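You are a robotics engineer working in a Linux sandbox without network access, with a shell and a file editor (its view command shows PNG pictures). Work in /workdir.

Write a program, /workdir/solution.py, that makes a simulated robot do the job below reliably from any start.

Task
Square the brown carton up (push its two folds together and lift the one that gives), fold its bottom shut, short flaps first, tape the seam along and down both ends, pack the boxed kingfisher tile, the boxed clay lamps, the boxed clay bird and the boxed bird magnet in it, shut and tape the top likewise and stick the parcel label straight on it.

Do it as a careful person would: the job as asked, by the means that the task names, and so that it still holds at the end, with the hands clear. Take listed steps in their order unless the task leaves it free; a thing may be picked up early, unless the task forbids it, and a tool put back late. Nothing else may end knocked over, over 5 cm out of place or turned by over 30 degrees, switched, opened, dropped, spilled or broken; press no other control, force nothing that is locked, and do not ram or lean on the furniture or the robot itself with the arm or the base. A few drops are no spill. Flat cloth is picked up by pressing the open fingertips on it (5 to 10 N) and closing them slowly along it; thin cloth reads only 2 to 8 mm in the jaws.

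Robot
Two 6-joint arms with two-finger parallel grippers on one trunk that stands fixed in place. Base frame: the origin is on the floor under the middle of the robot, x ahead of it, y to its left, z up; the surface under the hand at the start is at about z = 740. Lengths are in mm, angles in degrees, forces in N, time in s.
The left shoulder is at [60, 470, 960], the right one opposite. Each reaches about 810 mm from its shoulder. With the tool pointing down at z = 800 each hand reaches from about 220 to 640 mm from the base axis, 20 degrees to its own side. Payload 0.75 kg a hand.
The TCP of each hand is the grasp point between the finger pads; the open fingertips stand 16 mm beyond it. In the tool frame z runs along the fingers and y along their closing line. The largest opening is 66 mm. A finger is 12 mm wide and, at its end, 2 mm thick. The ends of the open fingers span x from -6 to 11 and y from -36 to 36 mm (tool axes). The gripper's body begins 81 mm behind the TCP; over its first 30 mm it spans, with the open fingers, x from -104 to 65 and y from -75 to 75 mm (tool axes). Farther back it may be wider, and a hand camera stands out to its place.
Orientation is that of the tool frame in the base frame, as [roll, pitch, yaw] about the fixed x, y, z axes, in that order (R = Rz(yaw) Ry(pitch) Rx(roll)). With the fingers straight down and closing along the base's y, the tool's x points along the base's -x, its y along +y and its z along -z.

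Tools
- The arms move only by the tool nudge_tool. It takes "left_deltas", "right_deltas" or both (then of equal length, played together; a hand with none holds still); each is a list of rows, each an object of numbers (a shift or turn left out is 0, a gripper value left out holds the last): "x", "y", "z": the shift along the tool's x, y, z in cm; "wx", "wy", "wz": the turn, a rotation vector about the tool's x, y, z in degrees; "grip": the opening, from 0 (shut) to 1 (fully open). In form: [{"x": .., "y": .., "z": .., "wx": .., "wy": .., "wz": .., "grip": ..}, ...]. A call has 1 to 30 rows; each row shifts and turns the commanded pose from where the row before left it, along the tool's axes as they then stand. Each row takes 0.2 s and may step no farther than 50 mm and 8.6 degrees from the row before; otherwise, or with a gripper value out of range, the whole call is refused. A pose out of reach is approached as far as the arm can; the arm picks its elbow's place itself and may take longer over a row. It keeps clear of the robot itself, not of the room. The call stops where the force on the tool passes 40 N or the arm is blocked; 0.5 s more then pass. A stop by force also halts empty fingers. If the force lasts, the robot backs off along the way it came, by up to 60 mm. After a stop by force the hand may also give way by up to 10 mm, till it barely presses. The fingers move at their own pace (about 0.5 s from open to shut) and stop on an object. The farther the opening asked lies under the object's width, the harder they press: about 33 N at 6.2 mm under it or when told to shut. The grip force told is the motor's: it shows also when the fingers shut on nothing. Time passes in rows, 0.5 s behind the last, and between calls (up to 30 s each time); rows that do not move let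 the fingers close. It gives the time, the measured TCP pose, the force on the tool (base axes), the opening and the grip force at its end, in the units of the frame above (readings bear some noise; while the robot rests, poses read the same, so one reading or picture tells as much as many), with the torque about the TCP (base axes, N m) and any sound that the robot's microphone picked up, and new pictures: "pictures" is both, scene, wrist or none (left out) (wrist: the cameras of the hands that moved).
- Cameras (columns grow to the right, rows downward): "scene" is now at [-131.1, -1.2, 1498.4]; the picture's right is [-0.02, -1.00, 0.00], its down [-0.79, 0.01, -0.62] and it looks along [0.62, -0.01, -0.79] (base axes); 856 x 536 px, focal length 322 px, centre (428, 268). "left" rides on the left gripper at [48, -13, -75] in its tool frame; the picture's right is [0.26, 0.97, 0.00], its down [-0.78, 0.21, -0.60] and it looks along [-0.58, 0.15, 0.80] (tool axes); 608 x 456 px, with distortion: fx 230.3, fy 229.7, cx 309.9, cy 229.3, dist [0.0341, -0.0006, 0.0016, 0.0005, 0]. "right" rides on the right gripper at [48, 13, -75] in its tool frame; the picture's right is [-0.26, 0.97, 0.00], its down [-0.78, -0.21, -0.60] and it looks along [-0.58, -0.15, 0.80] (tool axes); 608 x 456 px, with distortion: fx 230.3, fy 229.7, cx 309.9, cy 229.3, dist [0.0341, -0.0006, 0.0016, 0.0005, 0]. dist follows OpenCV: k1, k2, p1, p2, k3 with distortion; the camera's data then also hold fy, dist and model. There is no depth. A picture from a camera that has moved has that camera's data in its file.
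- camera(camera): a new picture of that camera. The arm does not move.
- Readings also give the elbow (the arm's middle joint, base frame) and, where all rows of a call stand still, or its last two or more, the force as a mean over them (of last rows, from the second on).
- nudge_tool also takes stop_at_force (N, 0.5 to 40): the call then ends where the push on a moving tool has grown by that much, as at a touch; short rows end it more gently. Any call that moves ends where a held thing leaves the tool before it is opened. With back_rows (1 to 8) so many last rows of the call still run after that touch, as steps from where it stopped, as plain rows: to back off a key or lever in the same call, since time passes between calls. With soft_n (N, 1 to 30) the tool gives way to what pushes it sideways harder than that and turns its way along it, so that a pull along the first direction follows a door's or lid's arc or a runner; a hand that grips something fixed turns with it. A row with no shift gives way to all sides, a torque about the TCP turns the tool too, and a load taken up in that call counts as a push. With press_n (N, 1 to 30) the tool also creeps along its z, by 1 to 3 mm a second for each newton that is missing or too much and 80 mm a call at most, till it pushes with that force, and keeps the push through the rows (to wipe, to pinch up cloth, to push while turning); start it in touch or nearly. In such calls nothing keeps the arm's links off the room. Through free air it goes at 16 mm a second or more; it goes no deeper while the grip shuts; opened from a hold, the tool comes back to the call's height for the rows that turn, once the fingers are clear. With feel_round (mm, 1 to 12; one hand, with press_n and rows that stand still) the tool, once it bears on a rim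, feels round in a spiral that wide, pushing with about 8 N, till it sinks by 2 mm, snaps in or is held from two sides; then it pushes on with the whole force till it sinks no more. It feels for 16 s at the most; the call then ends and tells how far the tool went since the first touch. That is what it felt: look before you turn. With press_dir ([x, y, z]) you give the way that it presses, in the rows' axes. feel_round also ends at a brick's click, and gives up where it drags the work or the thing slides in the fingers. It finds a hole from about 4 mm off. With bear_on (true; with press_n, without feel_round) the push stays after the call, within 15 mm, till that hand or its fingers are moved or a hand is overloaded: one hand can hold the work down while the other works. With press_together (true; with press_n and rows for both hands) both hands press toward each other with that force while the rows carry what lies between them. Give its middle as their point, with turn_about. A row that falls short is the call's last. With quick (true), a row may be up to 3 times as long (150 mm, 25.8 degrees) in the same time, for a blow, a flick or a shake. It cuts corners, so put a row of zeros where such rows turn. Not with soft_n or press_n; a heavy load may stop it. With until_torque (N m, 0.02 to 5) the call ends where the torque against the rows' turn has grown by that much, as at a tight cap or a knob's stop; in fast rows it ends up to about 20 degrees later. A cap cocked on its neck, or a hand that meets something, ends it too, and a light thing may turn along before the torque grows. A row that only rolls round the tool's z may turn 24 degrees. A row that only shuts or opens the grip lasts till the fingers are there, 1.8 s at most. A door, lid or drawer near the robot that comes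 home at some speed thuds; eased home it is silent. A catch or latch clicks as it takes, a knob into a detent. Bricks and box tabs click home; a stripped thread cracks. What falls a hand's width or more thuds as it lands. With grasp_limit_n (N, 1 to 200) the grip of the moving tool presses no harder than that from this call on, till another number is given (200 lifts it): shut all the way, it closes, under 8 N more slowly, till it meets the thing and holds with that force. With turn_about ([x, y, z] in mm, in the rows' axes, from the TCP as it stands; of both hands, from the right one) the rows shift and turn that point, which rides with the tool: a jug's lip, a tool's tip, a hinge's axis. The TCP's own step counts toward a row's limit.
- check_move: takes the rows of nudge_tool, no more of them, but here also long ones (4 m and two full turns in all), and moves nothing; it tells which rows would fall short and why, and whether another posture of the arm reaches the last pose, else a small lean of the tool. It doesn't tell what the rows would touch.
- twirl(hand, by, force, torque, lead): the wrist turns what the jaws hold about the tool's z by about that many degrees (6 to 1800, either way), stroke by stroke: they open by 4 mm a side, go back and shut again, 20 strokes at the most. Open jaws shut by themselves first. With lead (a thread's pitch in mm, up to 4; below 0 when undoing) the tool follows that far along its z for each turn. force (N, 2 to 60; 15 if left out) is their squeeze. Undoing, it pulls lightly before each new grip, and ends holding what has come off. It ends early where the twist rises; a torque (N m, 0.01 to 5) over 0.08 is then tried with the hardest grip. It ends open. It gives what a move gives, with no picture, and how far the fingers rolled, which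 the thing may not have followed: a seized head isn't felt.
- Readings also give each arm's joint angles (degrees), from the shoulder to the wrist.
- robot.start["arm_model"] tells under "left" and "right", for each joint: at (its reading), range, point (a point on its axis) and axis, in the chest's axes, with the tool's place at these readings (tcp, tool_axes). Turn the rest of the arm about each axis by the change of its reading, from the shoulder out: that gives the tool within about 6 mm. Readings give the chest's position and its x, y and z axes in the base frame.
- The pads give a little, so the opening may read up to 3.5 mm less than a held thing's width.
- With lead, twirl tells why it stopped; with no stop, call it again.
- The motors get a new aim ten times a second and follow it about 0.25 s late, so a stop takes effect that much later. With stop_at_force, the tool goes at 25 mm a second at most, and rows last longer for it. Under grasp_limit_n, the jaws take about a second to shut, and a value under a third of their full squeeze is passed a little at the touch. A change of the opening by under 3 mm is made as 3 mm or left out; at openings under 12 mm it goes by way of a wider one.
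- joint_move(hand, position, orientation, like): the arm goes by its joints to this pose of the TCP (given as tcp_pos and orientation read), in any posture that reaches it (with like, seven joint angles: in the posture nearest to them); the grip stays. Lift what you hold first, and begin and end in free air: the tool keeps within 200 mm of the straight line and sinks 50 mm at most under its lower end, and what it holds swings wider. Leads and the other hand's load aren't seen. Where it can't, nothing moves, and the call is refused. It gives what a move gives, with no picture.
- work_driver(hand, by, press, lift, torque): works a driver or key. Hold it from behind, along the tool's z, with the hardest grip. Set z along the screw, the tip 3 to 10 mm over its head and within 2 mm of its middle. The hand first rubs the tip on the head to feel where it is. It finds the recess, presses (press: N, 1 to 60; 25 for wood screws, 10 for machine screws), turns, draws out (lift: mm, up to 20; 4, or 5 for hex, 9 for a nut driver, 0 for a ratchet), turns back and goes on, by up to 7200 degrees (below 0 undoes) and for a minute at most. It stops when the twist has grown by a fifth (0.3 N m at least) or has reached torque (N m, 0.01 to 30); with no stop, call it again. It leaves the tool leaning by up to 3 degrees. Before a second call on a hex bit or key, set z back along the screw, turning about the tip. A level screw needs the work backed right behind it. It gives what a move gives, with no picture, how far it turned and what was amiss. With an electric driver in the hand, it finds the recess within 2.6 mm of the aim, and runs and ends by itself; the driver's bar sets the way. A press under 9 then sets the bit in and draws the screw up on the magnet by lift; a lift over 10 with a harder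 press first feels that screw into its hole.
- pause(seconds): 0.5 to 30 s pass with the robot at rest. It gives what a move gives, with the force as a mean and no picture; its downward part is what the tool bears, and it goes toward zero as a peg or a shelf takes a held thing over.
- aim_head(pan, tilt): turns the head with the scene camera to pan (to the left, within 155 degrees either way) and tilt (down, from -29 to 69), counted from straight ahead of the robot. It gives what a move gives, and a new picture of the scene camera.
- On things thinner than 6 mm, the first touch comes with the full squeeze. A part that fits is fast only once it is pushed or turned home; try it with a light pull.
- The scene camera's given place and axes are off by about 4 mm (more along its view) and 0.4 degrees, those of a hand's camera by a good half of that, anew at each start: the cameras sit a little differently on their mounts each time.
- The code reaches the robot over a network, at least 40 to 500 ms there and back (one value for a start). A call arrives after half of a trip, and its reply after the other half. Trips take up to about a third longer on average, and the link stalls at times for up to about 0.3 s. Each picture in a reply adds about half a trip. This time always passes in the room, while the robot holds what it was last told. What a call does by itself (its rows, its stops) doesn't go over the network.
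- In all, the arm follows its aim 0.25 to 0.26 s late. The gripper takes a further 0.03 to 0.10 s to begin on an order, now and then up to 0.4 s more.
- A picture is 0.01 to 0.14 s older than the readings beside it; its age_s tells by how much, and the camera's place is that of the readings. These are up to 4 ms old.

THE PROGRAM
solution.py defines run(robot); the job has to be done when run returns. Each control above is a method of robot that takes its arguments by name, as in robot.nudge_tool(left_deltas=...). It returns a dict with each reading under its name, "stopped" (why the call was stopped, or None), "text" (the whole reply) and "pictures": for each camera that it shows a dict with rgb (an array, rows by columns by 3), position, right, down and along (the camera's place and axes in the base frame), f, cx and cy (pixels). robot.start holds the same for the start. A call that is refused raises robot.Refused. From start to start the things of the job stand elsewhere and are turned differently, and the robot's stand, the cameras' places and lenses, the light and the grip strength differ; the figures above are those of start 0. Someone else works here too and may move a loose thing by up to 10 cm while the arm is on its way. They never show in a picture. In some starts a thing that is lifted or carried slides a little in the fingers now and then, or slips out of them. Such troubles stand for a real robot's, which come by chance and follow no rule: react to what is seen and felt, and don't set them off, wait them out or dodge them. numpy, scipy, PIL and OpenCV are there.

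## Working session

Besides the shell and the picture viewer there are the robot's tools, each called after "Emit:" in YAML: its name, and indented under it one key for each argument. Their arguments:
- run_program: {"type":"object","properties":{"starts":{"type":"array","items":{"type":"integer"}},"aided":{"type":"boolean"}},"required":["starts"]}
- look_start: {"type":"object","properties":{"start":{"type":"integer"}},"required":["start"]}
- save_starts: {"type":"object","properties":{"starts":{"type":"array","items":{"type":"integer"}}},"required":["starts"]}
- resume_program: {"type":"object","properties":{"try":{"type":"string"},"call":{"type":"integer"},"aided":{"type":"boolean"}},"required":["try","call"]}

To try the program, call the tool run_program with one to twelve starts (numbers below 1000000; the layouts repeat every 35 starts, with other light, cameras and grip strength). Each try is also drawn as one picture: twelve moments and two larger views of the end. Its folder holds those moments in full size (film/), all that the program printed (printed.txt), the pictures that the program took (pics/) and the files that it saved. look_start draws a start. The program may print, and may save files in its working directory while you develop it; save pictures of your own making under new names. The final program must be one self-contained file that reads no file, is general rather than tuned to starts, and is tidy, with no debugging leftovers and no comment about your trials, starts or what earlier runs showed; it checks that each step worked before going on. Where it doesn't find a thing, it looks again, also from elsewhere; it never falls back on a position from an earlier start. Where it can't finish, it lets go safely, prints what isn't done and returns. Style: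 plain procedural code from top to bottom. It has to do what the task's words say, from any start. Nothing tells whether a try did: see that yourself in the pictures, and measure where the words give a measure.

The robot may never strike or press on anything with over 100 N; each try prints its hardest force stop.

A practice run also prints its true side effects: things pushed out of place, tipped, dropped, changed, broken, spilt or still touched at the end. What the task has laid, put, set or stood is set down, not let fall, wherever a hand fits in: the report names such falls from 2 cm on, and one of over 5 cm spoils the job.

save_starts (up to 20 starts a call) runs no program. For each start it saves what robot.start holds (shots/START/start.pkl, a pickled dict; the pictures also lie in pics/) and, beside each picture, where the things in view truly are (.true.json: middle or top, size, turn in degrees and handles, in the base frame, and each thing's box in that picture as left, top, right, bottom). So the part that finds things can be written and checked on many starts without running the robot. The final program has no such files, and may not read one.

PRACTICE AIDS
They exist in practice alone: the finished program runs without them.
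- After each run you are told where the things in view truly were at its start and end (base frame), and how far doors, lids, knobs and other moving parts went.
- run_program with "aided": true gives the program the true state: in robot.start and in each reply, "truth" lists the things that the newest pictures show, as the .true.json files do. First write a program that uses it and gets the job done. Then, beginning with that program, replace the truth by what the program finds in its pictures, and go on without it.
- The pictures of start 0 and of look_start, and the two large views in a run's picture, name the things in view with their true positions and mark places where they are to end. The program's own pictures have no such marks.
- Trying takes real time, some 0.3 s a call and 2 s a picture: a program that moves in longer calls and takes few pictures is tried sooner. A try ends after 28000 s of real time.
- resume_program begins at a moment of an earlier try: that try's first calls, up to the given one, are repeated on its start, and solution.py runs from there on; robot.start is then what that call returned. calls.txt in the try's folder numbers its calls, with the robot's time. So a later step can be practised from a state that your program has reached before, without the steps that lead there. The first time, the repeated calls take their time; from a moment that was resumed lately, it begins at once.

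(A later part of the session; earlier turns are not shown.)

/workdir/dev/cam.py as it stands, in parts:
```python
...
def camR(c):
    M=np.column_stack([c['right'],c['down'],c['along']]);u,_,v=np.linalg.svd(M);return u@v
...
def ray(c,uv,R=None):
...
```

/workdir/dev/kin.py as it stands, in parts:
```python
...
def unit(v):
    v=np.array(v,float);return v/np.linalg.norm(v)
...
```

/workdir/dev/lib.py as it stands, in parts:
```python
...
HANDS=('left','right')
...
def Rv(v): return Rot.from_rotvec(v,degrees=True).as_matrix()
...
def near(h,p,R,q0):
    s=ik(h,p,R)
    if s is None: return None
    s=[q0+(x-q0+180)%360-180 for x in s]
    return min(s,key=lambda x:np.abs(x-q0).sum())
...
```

```bash
cd /workdir && cat > tmp/fr.py <<'E'
import sys; sys.path.insert(0,'/workdir/dev')
from lib import *
from scipy.optimize import least_squares
np.set_printoptions(precision=2,suppress=True,linewidth=220)
def grav(h,q):
    # lever arms (m) of upper arm, forearm, hand about the joints
    p,R,e,w=fk(h,q,True);s=SG[h]
    R1=Rz(s*q[0]);R3=R1@Ry(q[1]+q[2]);R4=R3@Rz(s*q[3])
    ax=[s*Z,R1[:,1],R1[:,1],s*R3[:,2],R4[:,1],s*R[:,2]];o=[SH[h],SH[h],e,w,w,w]
    ms=[(1,.8,(SH[h]+e)/2),(2,.8,(e+w)/2),(5,.9,w+R[:,2]*90)]
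    return np.array([sum(np.cross(c-o[j],-Z*m*9.81)@ax[j] for k,m,c in ms if k>=j) for j in range(6)])/1000
for st in (1,7):
    log,T=pickle.load(open('/workdir/runs/025_start%d/calib.pkl'%st,'rb'))
    for h in HANDS:
        L=[l for l in log if l['tag']!='head']
        Q=np.array([q6(l['r'][h+'_joint angles']) for l in L]);Cm=np.array([l['cmd'][h] for l in L])
        big=np.array([l['tag']=='big' for l in L])[1:]
        dq=np.diff(Q,axis=0);Q=Q[1:];Cm=Cm[1:];G=np.array([grav(h,q) for q in Q]);ok=np.abs(dq)>.3;sg=np.sign(dq)
        FK=[fk(h,c) for c in Cm];p0=np.array([320,SG[h]*-150,1050.])
        def err(x):
            Rr=Rv(x[:3]);return Q-np.array([near(h,p0+Rr@(p-p0)+x[3:6],Rr@R,c) for (p,R),c in zip(FK,Cm)])
        def res(x):
            a,b,c=x[6:12],x[12:18],x[18:24]
            return np.r_[((err(x)+sg*(a+b*np.abs(G))-c*G)*ok).ravel(),x[12:24]*.1,x[:6]*.01]
        f=least_squares(res,np.zeros(24),loss='soft_l1',f_scale=.2);x=f.x
        r=res(x)[:ok.size].reshape(ok.shape)
        print(st,h,'off',x[:6],'\n a',x[6:12],'\n b',x[12:18],'\n c',x[18:24],'\n rms',np.sqrt((r**2).sum(0)/ok.sum(0)),'G',np.abs(G).mean(0))
        print(' big lag',[(round(float((r*sg)[big&ok[:,j],j].mean()),2)) for j in range(6)])
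        if st==1 and h=='left':
            E=err(x);i=np.argsort(G[:,1]);print(np.c_[G[i,1],dq[i,1],E[i,1]].T)
E
python3 tmp/fr.py
```

```text
1 left off [-0.2  -0.68  0.06  1.29  0.32  5.07] 
 a [ 0.12  0.5  -0.07  0.17  0.08  0.08] 
 b [0.   0.07 0.13 0.   0.19 0.  ] 
 c [-0.    0.17  0.11  0.55  0.06  0.  ] 
 rms [0.17 0.13 0.19 0.15 0.2  0.19] G [0.   4.92 3.48 0.37 0.25 0.  ]
 big lag [0.02, 0.04, 0.03, 0.0, 0.02, -0.02]
[[  0.66   0.66   0.66   1.53   1.54   1.75   2.52   2.63   2.76   3.45   3.58   3.64   3.71   3.78   3.88   4.38   4.51   4.74   4.81   4.87   4.92   4.94   4.99   5.04   5.36   5.46   5.47   5.59   5.82   5.83   6.24
    6.3    6.32   6.35   6.4    6.55   6.61   6.66   6.76   6.83   6.85   7.49   7.54   7.59   7.68   7.69   7.69]
 [-52.3    1.7   -0.1  -40.8    0.     1.    -1.1   -1.3  -32.7   -1.1   -2.4  -36.3    0.6   -0.8  -17.6   22.4    2.3   -2.6    3.8  -12.     0.    38.2    0.    -0.4    0.2   -0.6    0.    -3.6    0.    -5.3    0.
    0.    24.     1.1    0.8   -0.1   15.2    0.7    0.     0.    34.1    9.6    0.9    4.4    0.    -0.1   -8.2 ]
 [  0.54  -0.39   0.4    0.8   -0.01  -0.34   1.28   1.19   1.36   1.5    1.09   1.29   0.01   1.37   1.22  -0.1   -0.11   1.89  -0.14   1.58   1.51  -0.05   1.11   1.88   0.05   1.77   1.39   2.02   1.05   1.65   1.02
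    0.29   0.14   0.09   0.18   1.65   0.15   0.32   1.37   1.28   0.21   0.14   0.19   0.22   2.19   2.14   2.2 ]]
1 right off [ 1.33 -0.72  0.08 -1.24 -1.77  8.03] 
 a [0.1  0.45 0.06 0.13 0.2  0.18] 
 b [-0.    0.09  0.07  0.03 -0.02  0.  ] 
 c [-0.    0.17  0.07  0.42  0.19  0.  ] 
 rms [0.13 0.15 0.21 0.36 0.21 0.41] G [0.   4.85 3.75 0.3  0.2  0.  ]
 big lag [-0.06, -0.02, 0.03, -0.09, 0.01, -0.08]
7 left off [-0.63 -1.12  0.08  0.45 -0.07  7.59] 
 a [0.13 0.55 0.15 0.12 0.12 0.15] 
 b [ 0.    0.07  0.05  0.07  0.16 -0.  ] 
 c [-0.    0.2   0.12  0.84  0.42  0.  ] 
 rms [0.18 0.22 0.25 0.2  0.18 0.29] G [0.   4.9  3.48 0.38 0.25 0.  ]
 big lag [0.04, 0.06, -0.01, -0.07, 0.03, -0.06]
7 right off [ 1.17 -0.38  0.01 -1.79 -1.21  6.59] 
 a [ 0.12  0.5  -0.82  0.08  0.08  0.19] 
 b [ 0.    0.07  0.32  0.19 -0.01 -0.  ] 
 c [ 0.    0.14  0.05  0.05 -0.    0.  ] 
 rms [0.22 0.2  0.35 0.4  0.27 0.42] G [0.   4.84 3.75 0.3  0.21 0.  ]
 big lag [-0.08, 0.03, 0.08, -0.06, -0.07, -0.08]
```

```bash
cd /workdir && cat > tmp/match.py <<'E'
import sys; sys.path.insert(0,'/workdir/dev')
from lib import *
import time
st=int(sys.argv[1])
log,T=pickle.load(open('/workdir/runs/025_start%d/calib.pkl'%st,'rb'))
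V=[];prev={h:None for h in HANDS}
for L in log:
    for n,c in L['pics'].items():
        c={k:(np.array(v) if isinstance(v,list) else v) for k,v in c.items()};c['name']=n
        if n!='scene':
            c['q']=q6(L['r'][n+'_joint angles']);c['dq']=c['q']-prev[n] if prev[n] is not None else np.zeros(6);c['cmd']=L['cmd'][n]
            c['tcp']=(np.array(L['r'][n+'_tcp_pos']),Rof(L['r'][n+'_orientation']))
        else: c['head']=L['r']['head pan, tilt']
        V.append(c)
    for h in HANDS: prev[h]=q6(L['r'][h+'_joint angles'])
sift=cv2.SIFT_create(1500,contrastThreshold=.015)
t0=time.time()
for c in V:
    g=cv2.cvtColor(c['rgb'],cv2.COLOR_RGB2GRAY)
    m=(cv2.erode(cv2.GaussianBlur(c['rgb'].max(2),(0,0),1.5),np.ones((7,7)))>55).astype('uint8')
    k,d=sift.detectAndCompute(g,m);c['uv']=np.array([p.pt for p in k]);c['d']=np.sqrt(d/d.sum(1,keepdims=True));c['ray']=ray(c,c['uv'])
    c['ray']/=np.linalg.norm(c['ray'],axis=1,keepdims=True)
print('sift',time.time()-t0,[len(c['uv']) for c in V])
M=[]
for i,a in enumerate(V):
    for j,b in enumerate(V[:i]):
        s=a['d']@b['d'].T;k=s.argmax(1);p=np.partition(s,-2,axis=1);d1=np.sqrt(np.maximum(2-2*p[:,-1],0));d2=np.sqrt(2-2*p[:,-2])
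        I=np.where((d1<.8*d2)&(s.argmax(0)[k]==np.arange(len(k))))[0];J=k[I]
        base=b['position']-a['position']
        if np.linalg.norm(base)<60: continue
        n=np.cross(a['ray'][I],unit(base));n/=np.linalg.norm(n,axis=1,keepdims=True)
        ok=np.abs((n*b['ray'][J]).sum(1))<.15;I,J=I[ok],J[ok]
        if len(I)<12: continue
        na=a['ray'][I]@camR(a);nb=b['ray'][J]@camR(b)
        E,mk=cv2.findEssentialMat(na[:,:2]/na[:,2:],nb[:,:2]/nb[:,2:],np.eye(3),cv2.RANSAC,.99,1.2/230)
        if mk is None or mk.sum()<12: continue
        mk=mk.ravel()>0;M.append((i,j,I[mk],J[mk]))
print('match',time.time()-t0,len(M),sum(len(m[2]) for m in M))
print([sum(len(m[2]) for m in M if i in m[:2]) for i in range(len(V))])
for c in V: c.pop('d')
pickle.dump((V,M,T),open('/workdir/tmp/m%d.pkl'%st,'wb'))
E
python3 tmp/match.py 1; python3 tmp/match.py 7; ONLY=0,1,2,3,4,5,6,7,8,9,10,11 python3 dev/sheet.py 025_start7 't' 4 0.6
```

```text
sift 2.301814317703247 [856, 751, 913, 1263, 1175, 1141, 1014, 884, 898, 1014, 890, 984, 998, 986, 1093, 1054, 677, 1136, 769, 987, 1134, 1124, 1101, 1144, 904, 1012, 845, 1097, 1110, 1005, 936, 842, 1204, 1137, 1299]
match 7.285405874252319 368 16777
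[663, 629, 1520, 1569, 1385, 1475, 1426, 337, 874, 1706, 457, 1137, 905, 1177, 865, 641, 143, 916, 628, 525, 1269, 1193, 1977, 520, 1031, 474, 603, 1385, 893, 480, 928, 1028, 940, 911, 944]
sift 2.1940503120422363 [821, 598, 809, 1028, 1173, 788, 906, 667, 793, 743, 767, 732, 1067, 811, 983, 822, 592, 925, 749, 958, 1039, 847, 1027, 928, 863, 732, 800, 872, 1002, 850, 770, 578, 1186, 1076, 1229]
match 5.966049432754517 354 14891
[850, 427, 1352, 1057, 1267, 973, 1179, 331, 910, 1045, 401, 680, 1204, 661, 934, 577, 138, 657, 890, 532, 1214, 754, 1778, 363, 986, 406, 739, 967, 1081, 445, 946, 629, 1242, 1082, 1085]
/workdir/runs/025_start7 12
```

View /workdir/tmp/a.png

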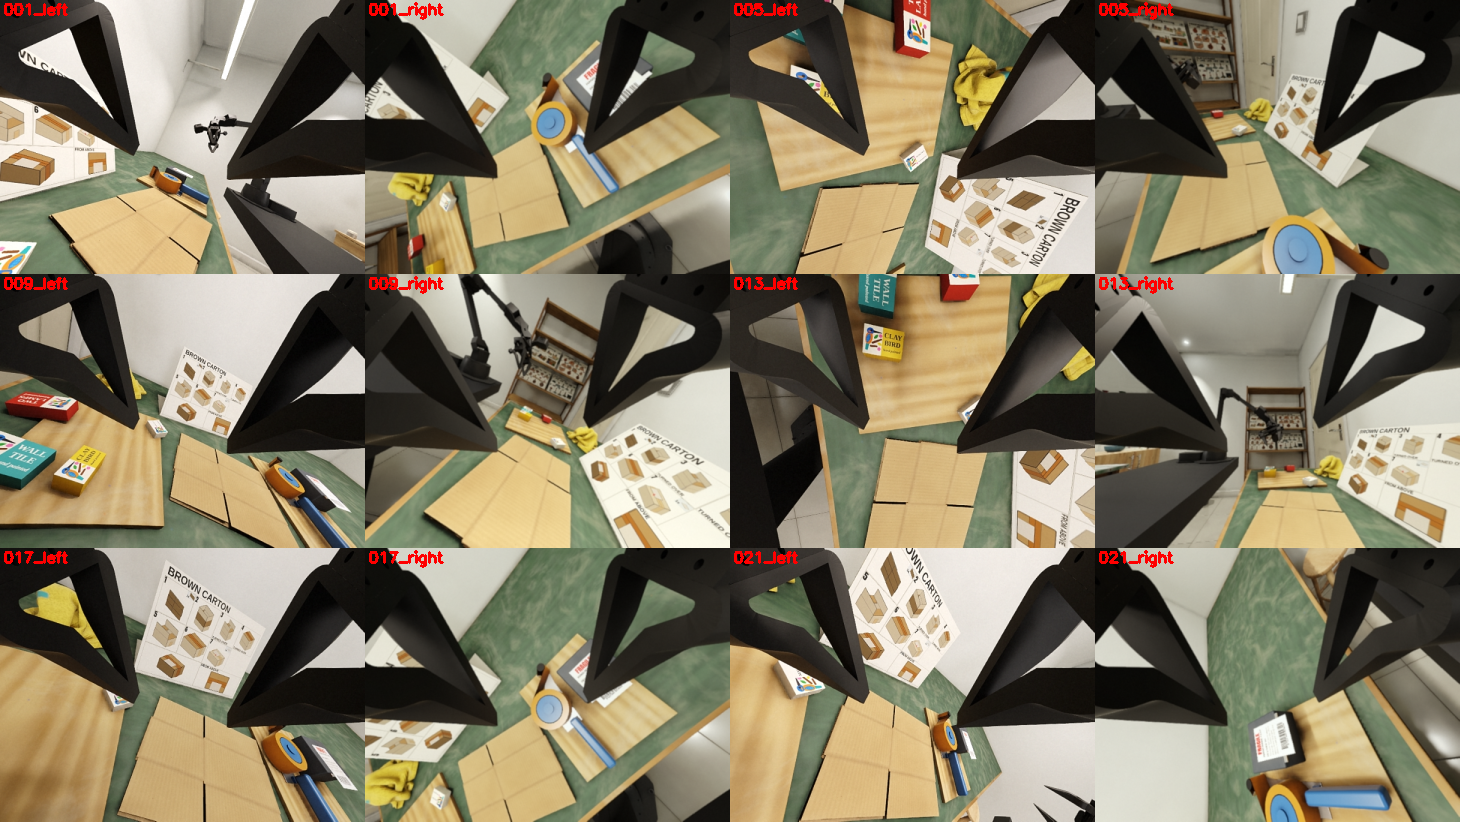

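```bash
cd /workdir && cat > tmp/ba.py <<'E'
import sys; sys.path.insert(0,'/workdir/dev')
from lib import *
import scipy.sparse as sp, time
from scipy.sparse.csgraph import connected_components
np.set_printoptions(precision=2,suppress=True,linewidth=220)
def grav(h,q):
    p,R,e,w=fk(h,q,True);s=SG[h]
    R1=Rz(s*q[0]);R3=R1@Ry(q[1]+q[2]);R4=R3@Rz(s*q[3])
    ax=[s*Z,R1[:,1],R1[:,1],s*R3[:,2],R4[:,1],s*R[:,2]];o=[SH[h],SH[h],e,w,w,w]
    ms=[(1,.8,(SH[h]+e)/2),(2,.8,(e+w)/2),(5,.9,w+R[:,2]*90-R[:,0]*10)]
    return np.array([sum(np.cross(c-o[j],-Z*m*9.81)@ax[j] for k,m,c in ms if k>=j) for j in range(6)])/1000
def load(st):
    V,M,T=pickle.load(open('/workdir/tmp/m%d.pkl'%st,'rb'))
    for c in V:
        c['R']=camR(c)
        if c['name']!='scene':
            c['G']=grav(c['name'],c['q']);p,R=fk(c['name'],c['q']);c['mR']=R.T@c['R'];c['mt']=R.T@(c['position']-p)
    off=np.cumsum([0]+[len(c['uv']) for c in V])
    a=np.concatenate([off[i]+I for i,j,I,J in M]);b=np.concatenate([off[j]+J for i,j,I,J in M])
    n,lab=connected_components(sp.coo_matrix((np.ones(len(a)),(a,b)),(off[-1],)*2),directed=False)
    cam=np.repeat(np.arange(len(V)),np.diff(off));r=np.vstack([c['ray']@c['R'] for c in V]);xy=r[:,:2]/r[:,2:]
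    cnt=np.bincount(lab);uniq=np.bincount(np.unique(lab*100+cam)//100,minlength=n)
    ok=((cnt>=3)&(cnt==uniq))[lab]
    return V,T,cam[ok],np.unique(lab[ok],return_inverse=True)[1],xy[ok]
def solve(V,cam,pt,xy,poses,sig,x=None,its=12,verbose=False):
    x=np.zeros(len(sig)) if x is None else x.copy();F=np.array([c['f'] for c in V])[cam];n=pt.max()+1
    for it in range(its):
        R,t=poses(x)
        D=np.zeros((len(V),6,len(x)))
        for k in range(len(x)):
            y=x.copy();y[k]+=1e-3;R2,t2=poses(y)
            A=np.einsum('nij,nkj->nik',R2,R);D[:,:3,k]=np.c_[A[:,2,1],A[:,0,2],A[:,1,0]]/1e-3;D[:,3:,k]=(t2-t)/1e-3
        if it==0:
            d=np.einsum('nij,nj->ni',R[cam],np.c_[xy,np.ones(len(xy))]);d/=np.linalg.norm(d,axis=1,keepdims=True)
            A=np.eye(3)-d[:,:,None]*d[:,None];H=np.zeros((n,3,3));b=np.zeros((n,3));np.add.at(H,pt,A);np.add.at(b,pt,np.einsum('nij,nj->ni',A,t[cam]))
            P=np.linalg.solve(H+1e-4*np.eye(3),(b+1e-4*np.array([500,0,750]))[...,None])[...,0]
        v=P[pt]-t[cam];q=np.einsum('nji,nj->ni',R[cam],v);z=np.maximum(q[:,2],30)
        r=(q[:,:2]/z[:,None]-xy)*F[:,None];e=np.linalg.norm(r,axis=1)
        s=max(.7,12*.55**it);w=(q[:,2]>30)/(1+(e/s)**2)/s**2
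        K=np.zeros((len(z),2,3));K[:,0,0]=K[:,1,1]=1;K[:,:,2]=-q[:,:2]/z[:,None];K*=(F/z*np.sqrt(w))[:,None,None]
        Jp=np.einsum('nij,nkj->nik',K,R[cam]);Jc=np.concatenate([np.cross(Jp,v[:,None]),-Jp],2);r=r*np.sqrt(w)[:,None]
        rows=np.arange(2*len(z)).reshape(-1,2,1)
        mk=lambda J,i,m,N:sp.csr_matrix((J.ravel(),(np.broadcast_to(rows,J.shape).ravel(),np.broadcast_to(i[:,None,None]*m+np.arange(m),J.shape).ravel())),(2*len(z),N*m))
        A=mk(Jc,cam,6,len(V));B=mk(Jp,pt,3,n)
        H=np.zeros((n,3,3));np.add.at(H,pt,np.einsum('nij,nik->njk',Jp,Jp));Hi=sp.bsr_matrix((np.linalg.inv(H+1e-6*np.eye(3)),np.arange(n),np.arange(n+1)))
        W=A.T@B;gp=B.T@r.ravel();Sm=(A.T@A-W@Hi@W.T).toarray();g=A.T@r.ravel()-W@(Hi@gp);Dm=D.reshape(-1,len(x))
        N=Dm.T@Sm@Dm+np.diag(sig**-2.);dx=-np.linalg.solve(N,Dm.T@g+x/sig**2)
        x+=dx;P-=(Hi@(gp+W.T@(Dm@dx))).reshape(-1,3)
        if verbose: print(it,np.median(e))
    return x,P,e,np.sqrt(np.diag(np.linalg.inv(N)))
def model(V,terms):
    idx={};sig=[]
    def add(k,s): idx[k]=slice(len(sig),len(sig)+len(s));sig.extend(s)
    add('scene',[.4]*3+[4]*3)
    for h in HANDS:
        add(h+'mount',[.25]*3+[2.5]*3)
        add(h+'off',[2]*6)
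        if 'g' in terms: add(h+'g',[1e-3,.3,.3,2,3,1e-3])
        if 'gs' in terms: add(h+'gs',[1e-3,1e-3,1e-3,1,1,1])
        if 'b' in terms: add(h+'b',[.5]*6)
        if 's' in terms: add(h+'s',[1]*6)
        if 'base' in terms: add(h+'base',[.5]*3+[4]*3)
        if 'tool' in terms: add(h+'tool',[3]*3)
    if 'free' in terms:
        for i in range(len(V)): add(i,[1.]*3+[5]*3)
    def poses(x):
        Rs=[];ts=[]
        for i,c in enumerate(V):
            h=c['name']
            if h=='scene':
                y=x[idx['scene']];R=c['R']@Rv(y[:3]);t=c['position']+c['R']@y[3:]
            else:
                q=c['q']+x[idx[h+'off']]
                if 'g' in terms: q=q+x[idx[h+'g']]*c['G']
                if 'gs' in terms: q=q+x[idx[h+'gs']]*np.tanh(c['G']/.03)
                if 'b' in terms: q=q+x[idx[h+'b']]*np.sign(c['dq'])
                if 's' in terms: q=q+x[idx[h+'s']]*c['q']/90
                p,R=fk(h,q);y=x[idx[h+'mount']]
                if 'tool' in terms: R=R@Rv(x[idx[h+'tool']])
                t=p+R@(c['mt']+y[3:]);R=R@c['mR']@Rv(y[:3])
                if 'base' in terms: y=x[idx[h+'base']];Q=Rv(y[:3]);t=SH[h]+Q@(t-SH[h])+y[3:];R=Q@R
            if 'free' in terms: y=x[idx[i]];R=Rv(y[:3])@R;t=t+y[3:]
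            Rs.append(R);ts.append(t)
        return np.array(Rs),np.array(ts)
    return poses,np.array(sig,float),idx
if __name__=='__main__':
  for st in (1,7):
    V,T,cam,pt,xy=load(st);print('start',st,len(cam),pt.max()+1)
    for terms in ([],['g'],['g','b'],['g','b','gs'],['g','b','gs','tool','base'],['g','b','gs','tool','base','s']):
        poses,sig,idx=model(V,terms);t0=time.time()
        x,P,e,sd=solve(V,cam,pt,xy,poses,sig)
        zz=P[(np.abs(P[:,2]-740)<25)&(P[:,0]<700),2];hh,ed=np.histogram(zz,25,(715,765))
        print(terms,'median px %.2f'%np.median(e),'mode z',ed[hh.argmax()]+1,'%.0fs'%(time.time()-t0))
        if len(terms) in(3,):
            for k,s in idx.items(): print('   ',k,x[s],'+-',sd[s])
E
python3 tmp/ba.py
```

```text
start 1 8298 1679
[] median px 0.34 mode z 738.0 1s
['g'] median px 0.34 mode z 740.0 1s
['g', 'b'] median px 0.34 mode z 740.0 1s
['g', 'b', 'gs'] median px 0.34 mode z 740.0 2s
    scene [ 0.08  0.18  0.16  3.65 -0.08  2.7 ] +- [0.03 0.03 0.02 0.51 0.61 0.38]
    leftmount [-0.28 -0.    0.08 -2.86  3.08  1.54] +- [0.02 0.15 0.2  0.13 0.23 0.19]
    leftoff [-0.17 -0.18  0.33  0.58 -0.76 -2.51] +- [0.03 0.08 0.07 0.02 0.02 0.25]
    leftg [ 0.   -0.   -0.02 -0.08 -0.04 -0.  ] +- [0.   0.01 0.02 0.06 0.04 0.  ]
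    leftgs [ 0.   -0.    0.    0.01  0.02  0.02] +- [0.   0.   0.   0.02 0.01 0.02]
    leftb [-0.01  0.01  0.01 -0.    0.   -0.  ] +- [0.   0.   0.01 0.01 0.01 0.01]
    rightmount [-0.17  0.11  0.13 -0.35 -0.44 -1.19] +- [0.01 0.15 0.2  0.12 0.23 0.2 ]
    rightoff [-0.28  0.16 -0.02  0.76 -0.75  1.62] +- [0.03 0.06 0.11 0.01 0.02 0.25]
    rightg [ 0.    0.   -0.01 -0.06 -0.07 -0.  ] +- [0.   0.   0.03 0.05 0.04 0.  ]
    rightgs [ 0.    0.   -0.   -0.   -0.01  0.02] +- [0.   0.   0.   0.01 0.01 0.01]
    rightb [ 0.01  0.01 -0.01 -0.   -0.02 -0.01] +- [0.   0.01 0.01 0.01 0.01 0.01]
['g', 'b', 'gs', 'tool', 'base'] median px 0.33 mode z 740.0 2s
['g', 'b', 'gs', 'tool', 'base', 's'] median px 0.33 mode z 740.0 3s
start 7 7592 1577
[] median px 0.32 mode z 738.0 1s
['g'] median px 0.32 mode z 740.0 1s
['g', 'b'] median px 0.32 mode z 740.0 1s
['g', 'b', 'gs'] median px 0.31 mode z 740.0 2s
    scene [ 0.03  0.19 -0.26  0.33 -3.99 -4.29] +- [0.03 0.03 0.02 0.49 0.54 0.39]
    leftmount [ 0.11  0.02  0.09 -1.19  1.74  0.34] +- [0.02 0.15 0.2  0.15 0.24 0.23]
    leftoff [ 0.23 -0.41  0.49  0.01 -2.1  -2.93] +- [0.03 0.09 0.08 0.02 0.02 0.25]
    leftg [ 0.    0.02 -0.01 -0.16 -0.05 -0.  ] +- [0.   0.01 0.02 0.07 0.05 0.  ]
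    leftgs [ 0.   -0.    0.    0.03 -0.02  0.02] +- [0.   0.   0.   0.03 0.01 0.02]
    leftb [ 0.02 -0.   -0.    0.01  0.02 -0.  ] +- [0.01 0.01 0.01 0.01 0.01 0.01]
    rightmount [-0.3   0.23  0.19  1.1  -0.88  0.2 ] +- [0.01 0.15 0.2  0.12 0.23 0.21]
    rightoff [-0.73  0.25 -0.22  1.34 -0.15 -0.79] +- [0.03 0.06 0.11 0.01 0.02 0.25]
    rightg [ 0.   -0.   -0.    0.05 -0.05  0.  ] +- [0.   0.   0.02 0.04 0.04 0.  ]
    rightgs [ 0.    0.   -0.   -0.03  0.01  0.02] +- [0.   0.   0.   0.01 0.01 0.01]
    rightb [ 0.    0.01  0.01  0.01  0.01 -0.01] +- [0.   0.01 0.01 0.01 0.01 0.01]
['g', 'b', 'gs', 'tool', 'base'] median px 0.30 mode z 738.0 2s
['g', 'b', 'gs', 'tool', 'base', 's'] median px 0.30 mode z 738.0 3s
```

```bash
cd /workdir
cat > tmp/k.py <<'E'
import sys; sys.path.insert(0,'/workdir/dev');sys.path.insert(0,'/workdir/tmp')
from ba import *
def jac(h,q):
    p,R,e,w=fk(h,q,True);s=SG[h]
    R1=Rz(s*q[0]);R3=R1@Ry(q[1]+q[2]);R4=R3@Rz(s*q[3])
    ax=[s*Z,R1[:,1],R1[:,1],s*R3[:,2],R4[:,1],s*R[:,2]];o=[SH[h],SH[h],e,w,w,w]
    return np.array([np.r_[np.cross(a,p-b)/1000,a] for a,b in zip(ax,o)]).T
from scipy.optimize import least_squares
for st in (1,7):
    log,T=pickle.load(open('/workdir/runs/025_start%d/calib.pkl'%st,'rb'))
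    for h in HANDS:
        L=[l for l in log if l['tag']!='head']
        Q=np.array([q6(l['r'][h+'_joint angles']) for l in L]);Cm=np.array([l['cmd'][h] for l in L])
        tau=np.array([jac(h,q).T@np.r_[l['r'].get(h+'_mean force',l['r'][h+'_contact_force']),l['r'][h+'_moment']] for q,l in zip(Q,L)])
        G=np.array([grav(h,q) for q in Q])
        FK=[fk(h,c) for c in Cm];p0=np.array([320,SG[h]*-150,1050.])
        def err(x):
            Rr=Rv(x[:3]);return Q-np.array([near(h,p0+Rr@(p-p0)+x[3:6],Rr@R,c) for (p,R),c in zip(FK,Cm)])
        def res(x): return np.r_[(err(x)-x[6:12]*tau-x[12:18]*G).ravel(),x[12:]*.1]
        x=least_squares(res,np.zeros(18),loss='soft_l1',f_scale=.1).x
        r=res(x)[:-6].reshape(-1,6)
        print(st,h,'off',x[:6],'\n deg/Nm',x[6:12],'\n c',x[12:],'\n rms',r.std(0),'tau sd',tau.std(0))
        dq=np.diff(Q,axis=0)
        print(' tau up',np.array([tau[1:,j][dq[:,j]>.3].mean() for j in range(6)]),'down',np.array([tau[1:,j][dq[:,j]<-.3].mean() for j in range(6)]))
E
python3 tmp/k.py
```

```text
1 left off [-0.13 -0.61  0.03  1.47  0.25  4.29] 
 deg/Nm [ 0.09  1.03  0.34  0.25 -0.06  2.31] 
 c [-0.    0.11  0.11  0.47  0.15 -0.1 ] 
 rms [0.2  0.57 0.21 0.22 0.23 0.2 ] tau sd [0.47 0.52 1.09 0.26 0.6  0.03]
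 tau up [-0.06 -0.15 -1.08 -0.06  0.13 -0.01] down [ 0.18  0.43  1.21 -0.02 -0.26  0.01]
1 right off [ 1.26 -0.55  0.07 -0.88 -1.57  6.8 ] 
 deg/Nm [-0.05  0.79  0.3   0.01 -0.03  2.48] 
 c [-0.    0.05  0.07  0.19  0.2  -0.62] 
 rms [0.15 0.74 0.22 0.34 0.25 0.42] tau sd [0.27 0.39 1.11 0.16 0.67 0.03]
 tau up [ 0.   -0.   -1.    0.05  0.04 -0.  ] down [ 0.11  0.18  1.15 -0.01 -0.33  0.01]
7 left off [-0.46 -0.88  0.07  0.7  -0.12  5.6 ] 
 deg/Nm [ 0.07  1.16  0.27  0.09 -0.08  2.5 ] 
 c [-0.    0.12  0.11  0.6   0.47  0.56] 
 rms [0.21 0.57 0.25 0.25 0.25 0.3 ] tau sd [0.46 0.54 1.02 0.23 0.59 0.03]
 tau up [-0.12 -0.17 -0.98 -0.04 -0.01 -0.01] down [ 0.23  0.47  1.06 -0.01 -0.32  0.  ]
7 right off [ 1.17 -0.35 -0.04 -1.02 -0.82  6.37] 
 deg/Nm [ 0.03  0.57  0.32  0.01 -0.02  0.62] 
 c [ 0.    0.05  0.08  0.05  0.01 -0.59] 
 rms [0.23 0.76 0.36 0.4  0.26 0.46] tau sd [0.33 0.44 1.28 0.17 0.74 0.03]
 tau up [ 0.01  0.02 -1.18  0.03  0.12 -0.01] down [ 0.15  0.12  1.3  -0.01 -0.35 -0.01]
```

```bash
cd /workdir && cat > tmp/k2.py <<'E'
import sys; sys.path.insert(0,'/workdir/dev');sys.path.insert(0,'/workdir/tmp')
from ba import *
from scipy.optimize import least_squares
def jac(h,q):
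    p,R,e,w=fk(h,q,True);s=SG[h]
    R1=Rz(s*q[0]);R3=R1@Ry(q[1]+q[2]);R4=R3@Rz(s*q[3])
    ax=[s*Z,R1[:,1],R1[:,1],s*R3[:,2],R4[:,1],s*R[:,2]];o=[SH[h],SH[h],e,w,w,w]
    return np.array([np.r_[np.cross(a,p-b)/1000,a] for a,b in zip(ax,o)]).T
for st in (1,7):
    log,T=pickle.load(open('/workdir/runs/025_start%d/calib.pkl'%st,'rb'))
    for h in HANDS:
        L=[l for l in log if l['tag']!='head']
        Q=np.array([q6(l['r'][h+'_joint angles']) for l in L]);Cm=np.array([l['cmd'][h] for l in L])
        W=np.array([np.r_[l['r'].get(h+'_mean force',l['r'][h+'_contact_force']),l['r'][h+'_moment']] for l in L]);J=np.array([jac(h,q) for q in Q])
        G=np.array([grav(h,q) for q in Q])
        FK=[fk(h,c) for c in Cm];p0=np.array([320,SG[h]*-150,1050.])
        def err(x):
            Rr=Rv(x[:3]);return Q-np.array([near(h,p0+Rr@(p-p0)+x[3:6],Rr@R,c) for (p,R),c in zip(FK,Cm)])
        for kind in('pinv3','full'):
            def res(x):
                tau=(err(x)-x[12:18]*G)*x[6:12]
                if kind=='pinv3': F=np.array([np.linalg.solve(j[:3]@j[:3].T+x[18]**2*np.eye(3),j[:3]@t) for j,t in zip(J,tau)])
                else: F=np.array([np.linalg.solve(j@j.T+x[18]**2*np.eye(6),j@t)[:3] for j,t in zip(J,tau)])
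                return np.r_[(F-W[:,:3]).ravel(),x[12:18]*3,x[:6]*.1]
            x=least_squares(res,np.r_[np.zeros(6),np.ones(6),np.zeros(6),.01],loss='soft_l1').x
            print(st,h,kind,'off',x[:6],'K Nm/deg',x[6:12],'c',x[12:18],x[18:],'rms',res(x)[:-12].std().round(2),W[:,:3].std().round(2))
E
python3 tmp/k2.py
```

```text
1 left pinv3 off [-0.53 -1.3  -0.21 -0.65 -0.26  7.22] K Nm/deg [    0.17     1.04     3.92    -0.46     1.38 29948.38] c [ 0.    0.17  0.06  0.02 -0.15 -0.  ] [-0.19] rms 1.12 2.2
1 left full off [-0.1  -0.83 -0.08 -0.07  0.51  7.2 ] K Nm/deg [ 0.34  0.95  1.58 -0.57 -0.24 -0.26] c [-0.    0.18  0.1   0.11  0.08 -0.02] [-0.08] rms 0.86 2.2
1 right pinv3 off [ 0.88 -0.78  0.03  0.12 -1.3   7.53] K Nm/deg [-0.1   0.77  3.6  -0.2   1.61 16.78] c [ 0.    0.13  0.18 -0.02  0.1  -0.  ] [-0.11] rms 1.26 2.3
1 right full off [ 1.75 -1.34  0.08 -0.49 -1.69 13.2 ] K Nm/deg [ 0.36  0.91  1.25  0.08 -0.08 -0.12] c [-0.    0.17  0.17 -0.01 -0.01 -0.  ] [0.09] rms 0.84 2.3
7 left pinv3 off [-0.53 -2.21  0.19 -0.71  0.03  8.75] K Nm/deg [ 0.97  1.05  4.14  1.2   1.99 11.07] c [ 0.    0.23  0.06  0.1  -0.16  0.  ] [0.2] rms 1.25 2.13
7 left full off [-0.71 -1.    0.   -0.09 -0.77  8.02] K Nm/deg [ 0.62  0.91  1.85 -0.55  0.04 -0.36] c [-0.    0.15  0.12  0.01 -0.   -0.02] [0.1] rms 1.14 2.13
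7 right pinv3 off [ 1.03 -1.01 -0.16  2.48  0.85 12.75] K Nm/deg [-0.27  0.77  3.03 -0.19  2.09 24.51] c [ 0.    0.23  0.39 -0.02  0.4   0.  ] [-0.14] rms 1.54 2.53
7 right full off [ 2.22 -2.18 -0.23  2.04 -1.04 19.05] K Nm/deg [ 0.14  0.91  0.85  0.1  -0.09 -0.11] c [-0.    0.22  0.33  0.    0.01 -0.  ] [0.07] rms 1.15 2.53
```

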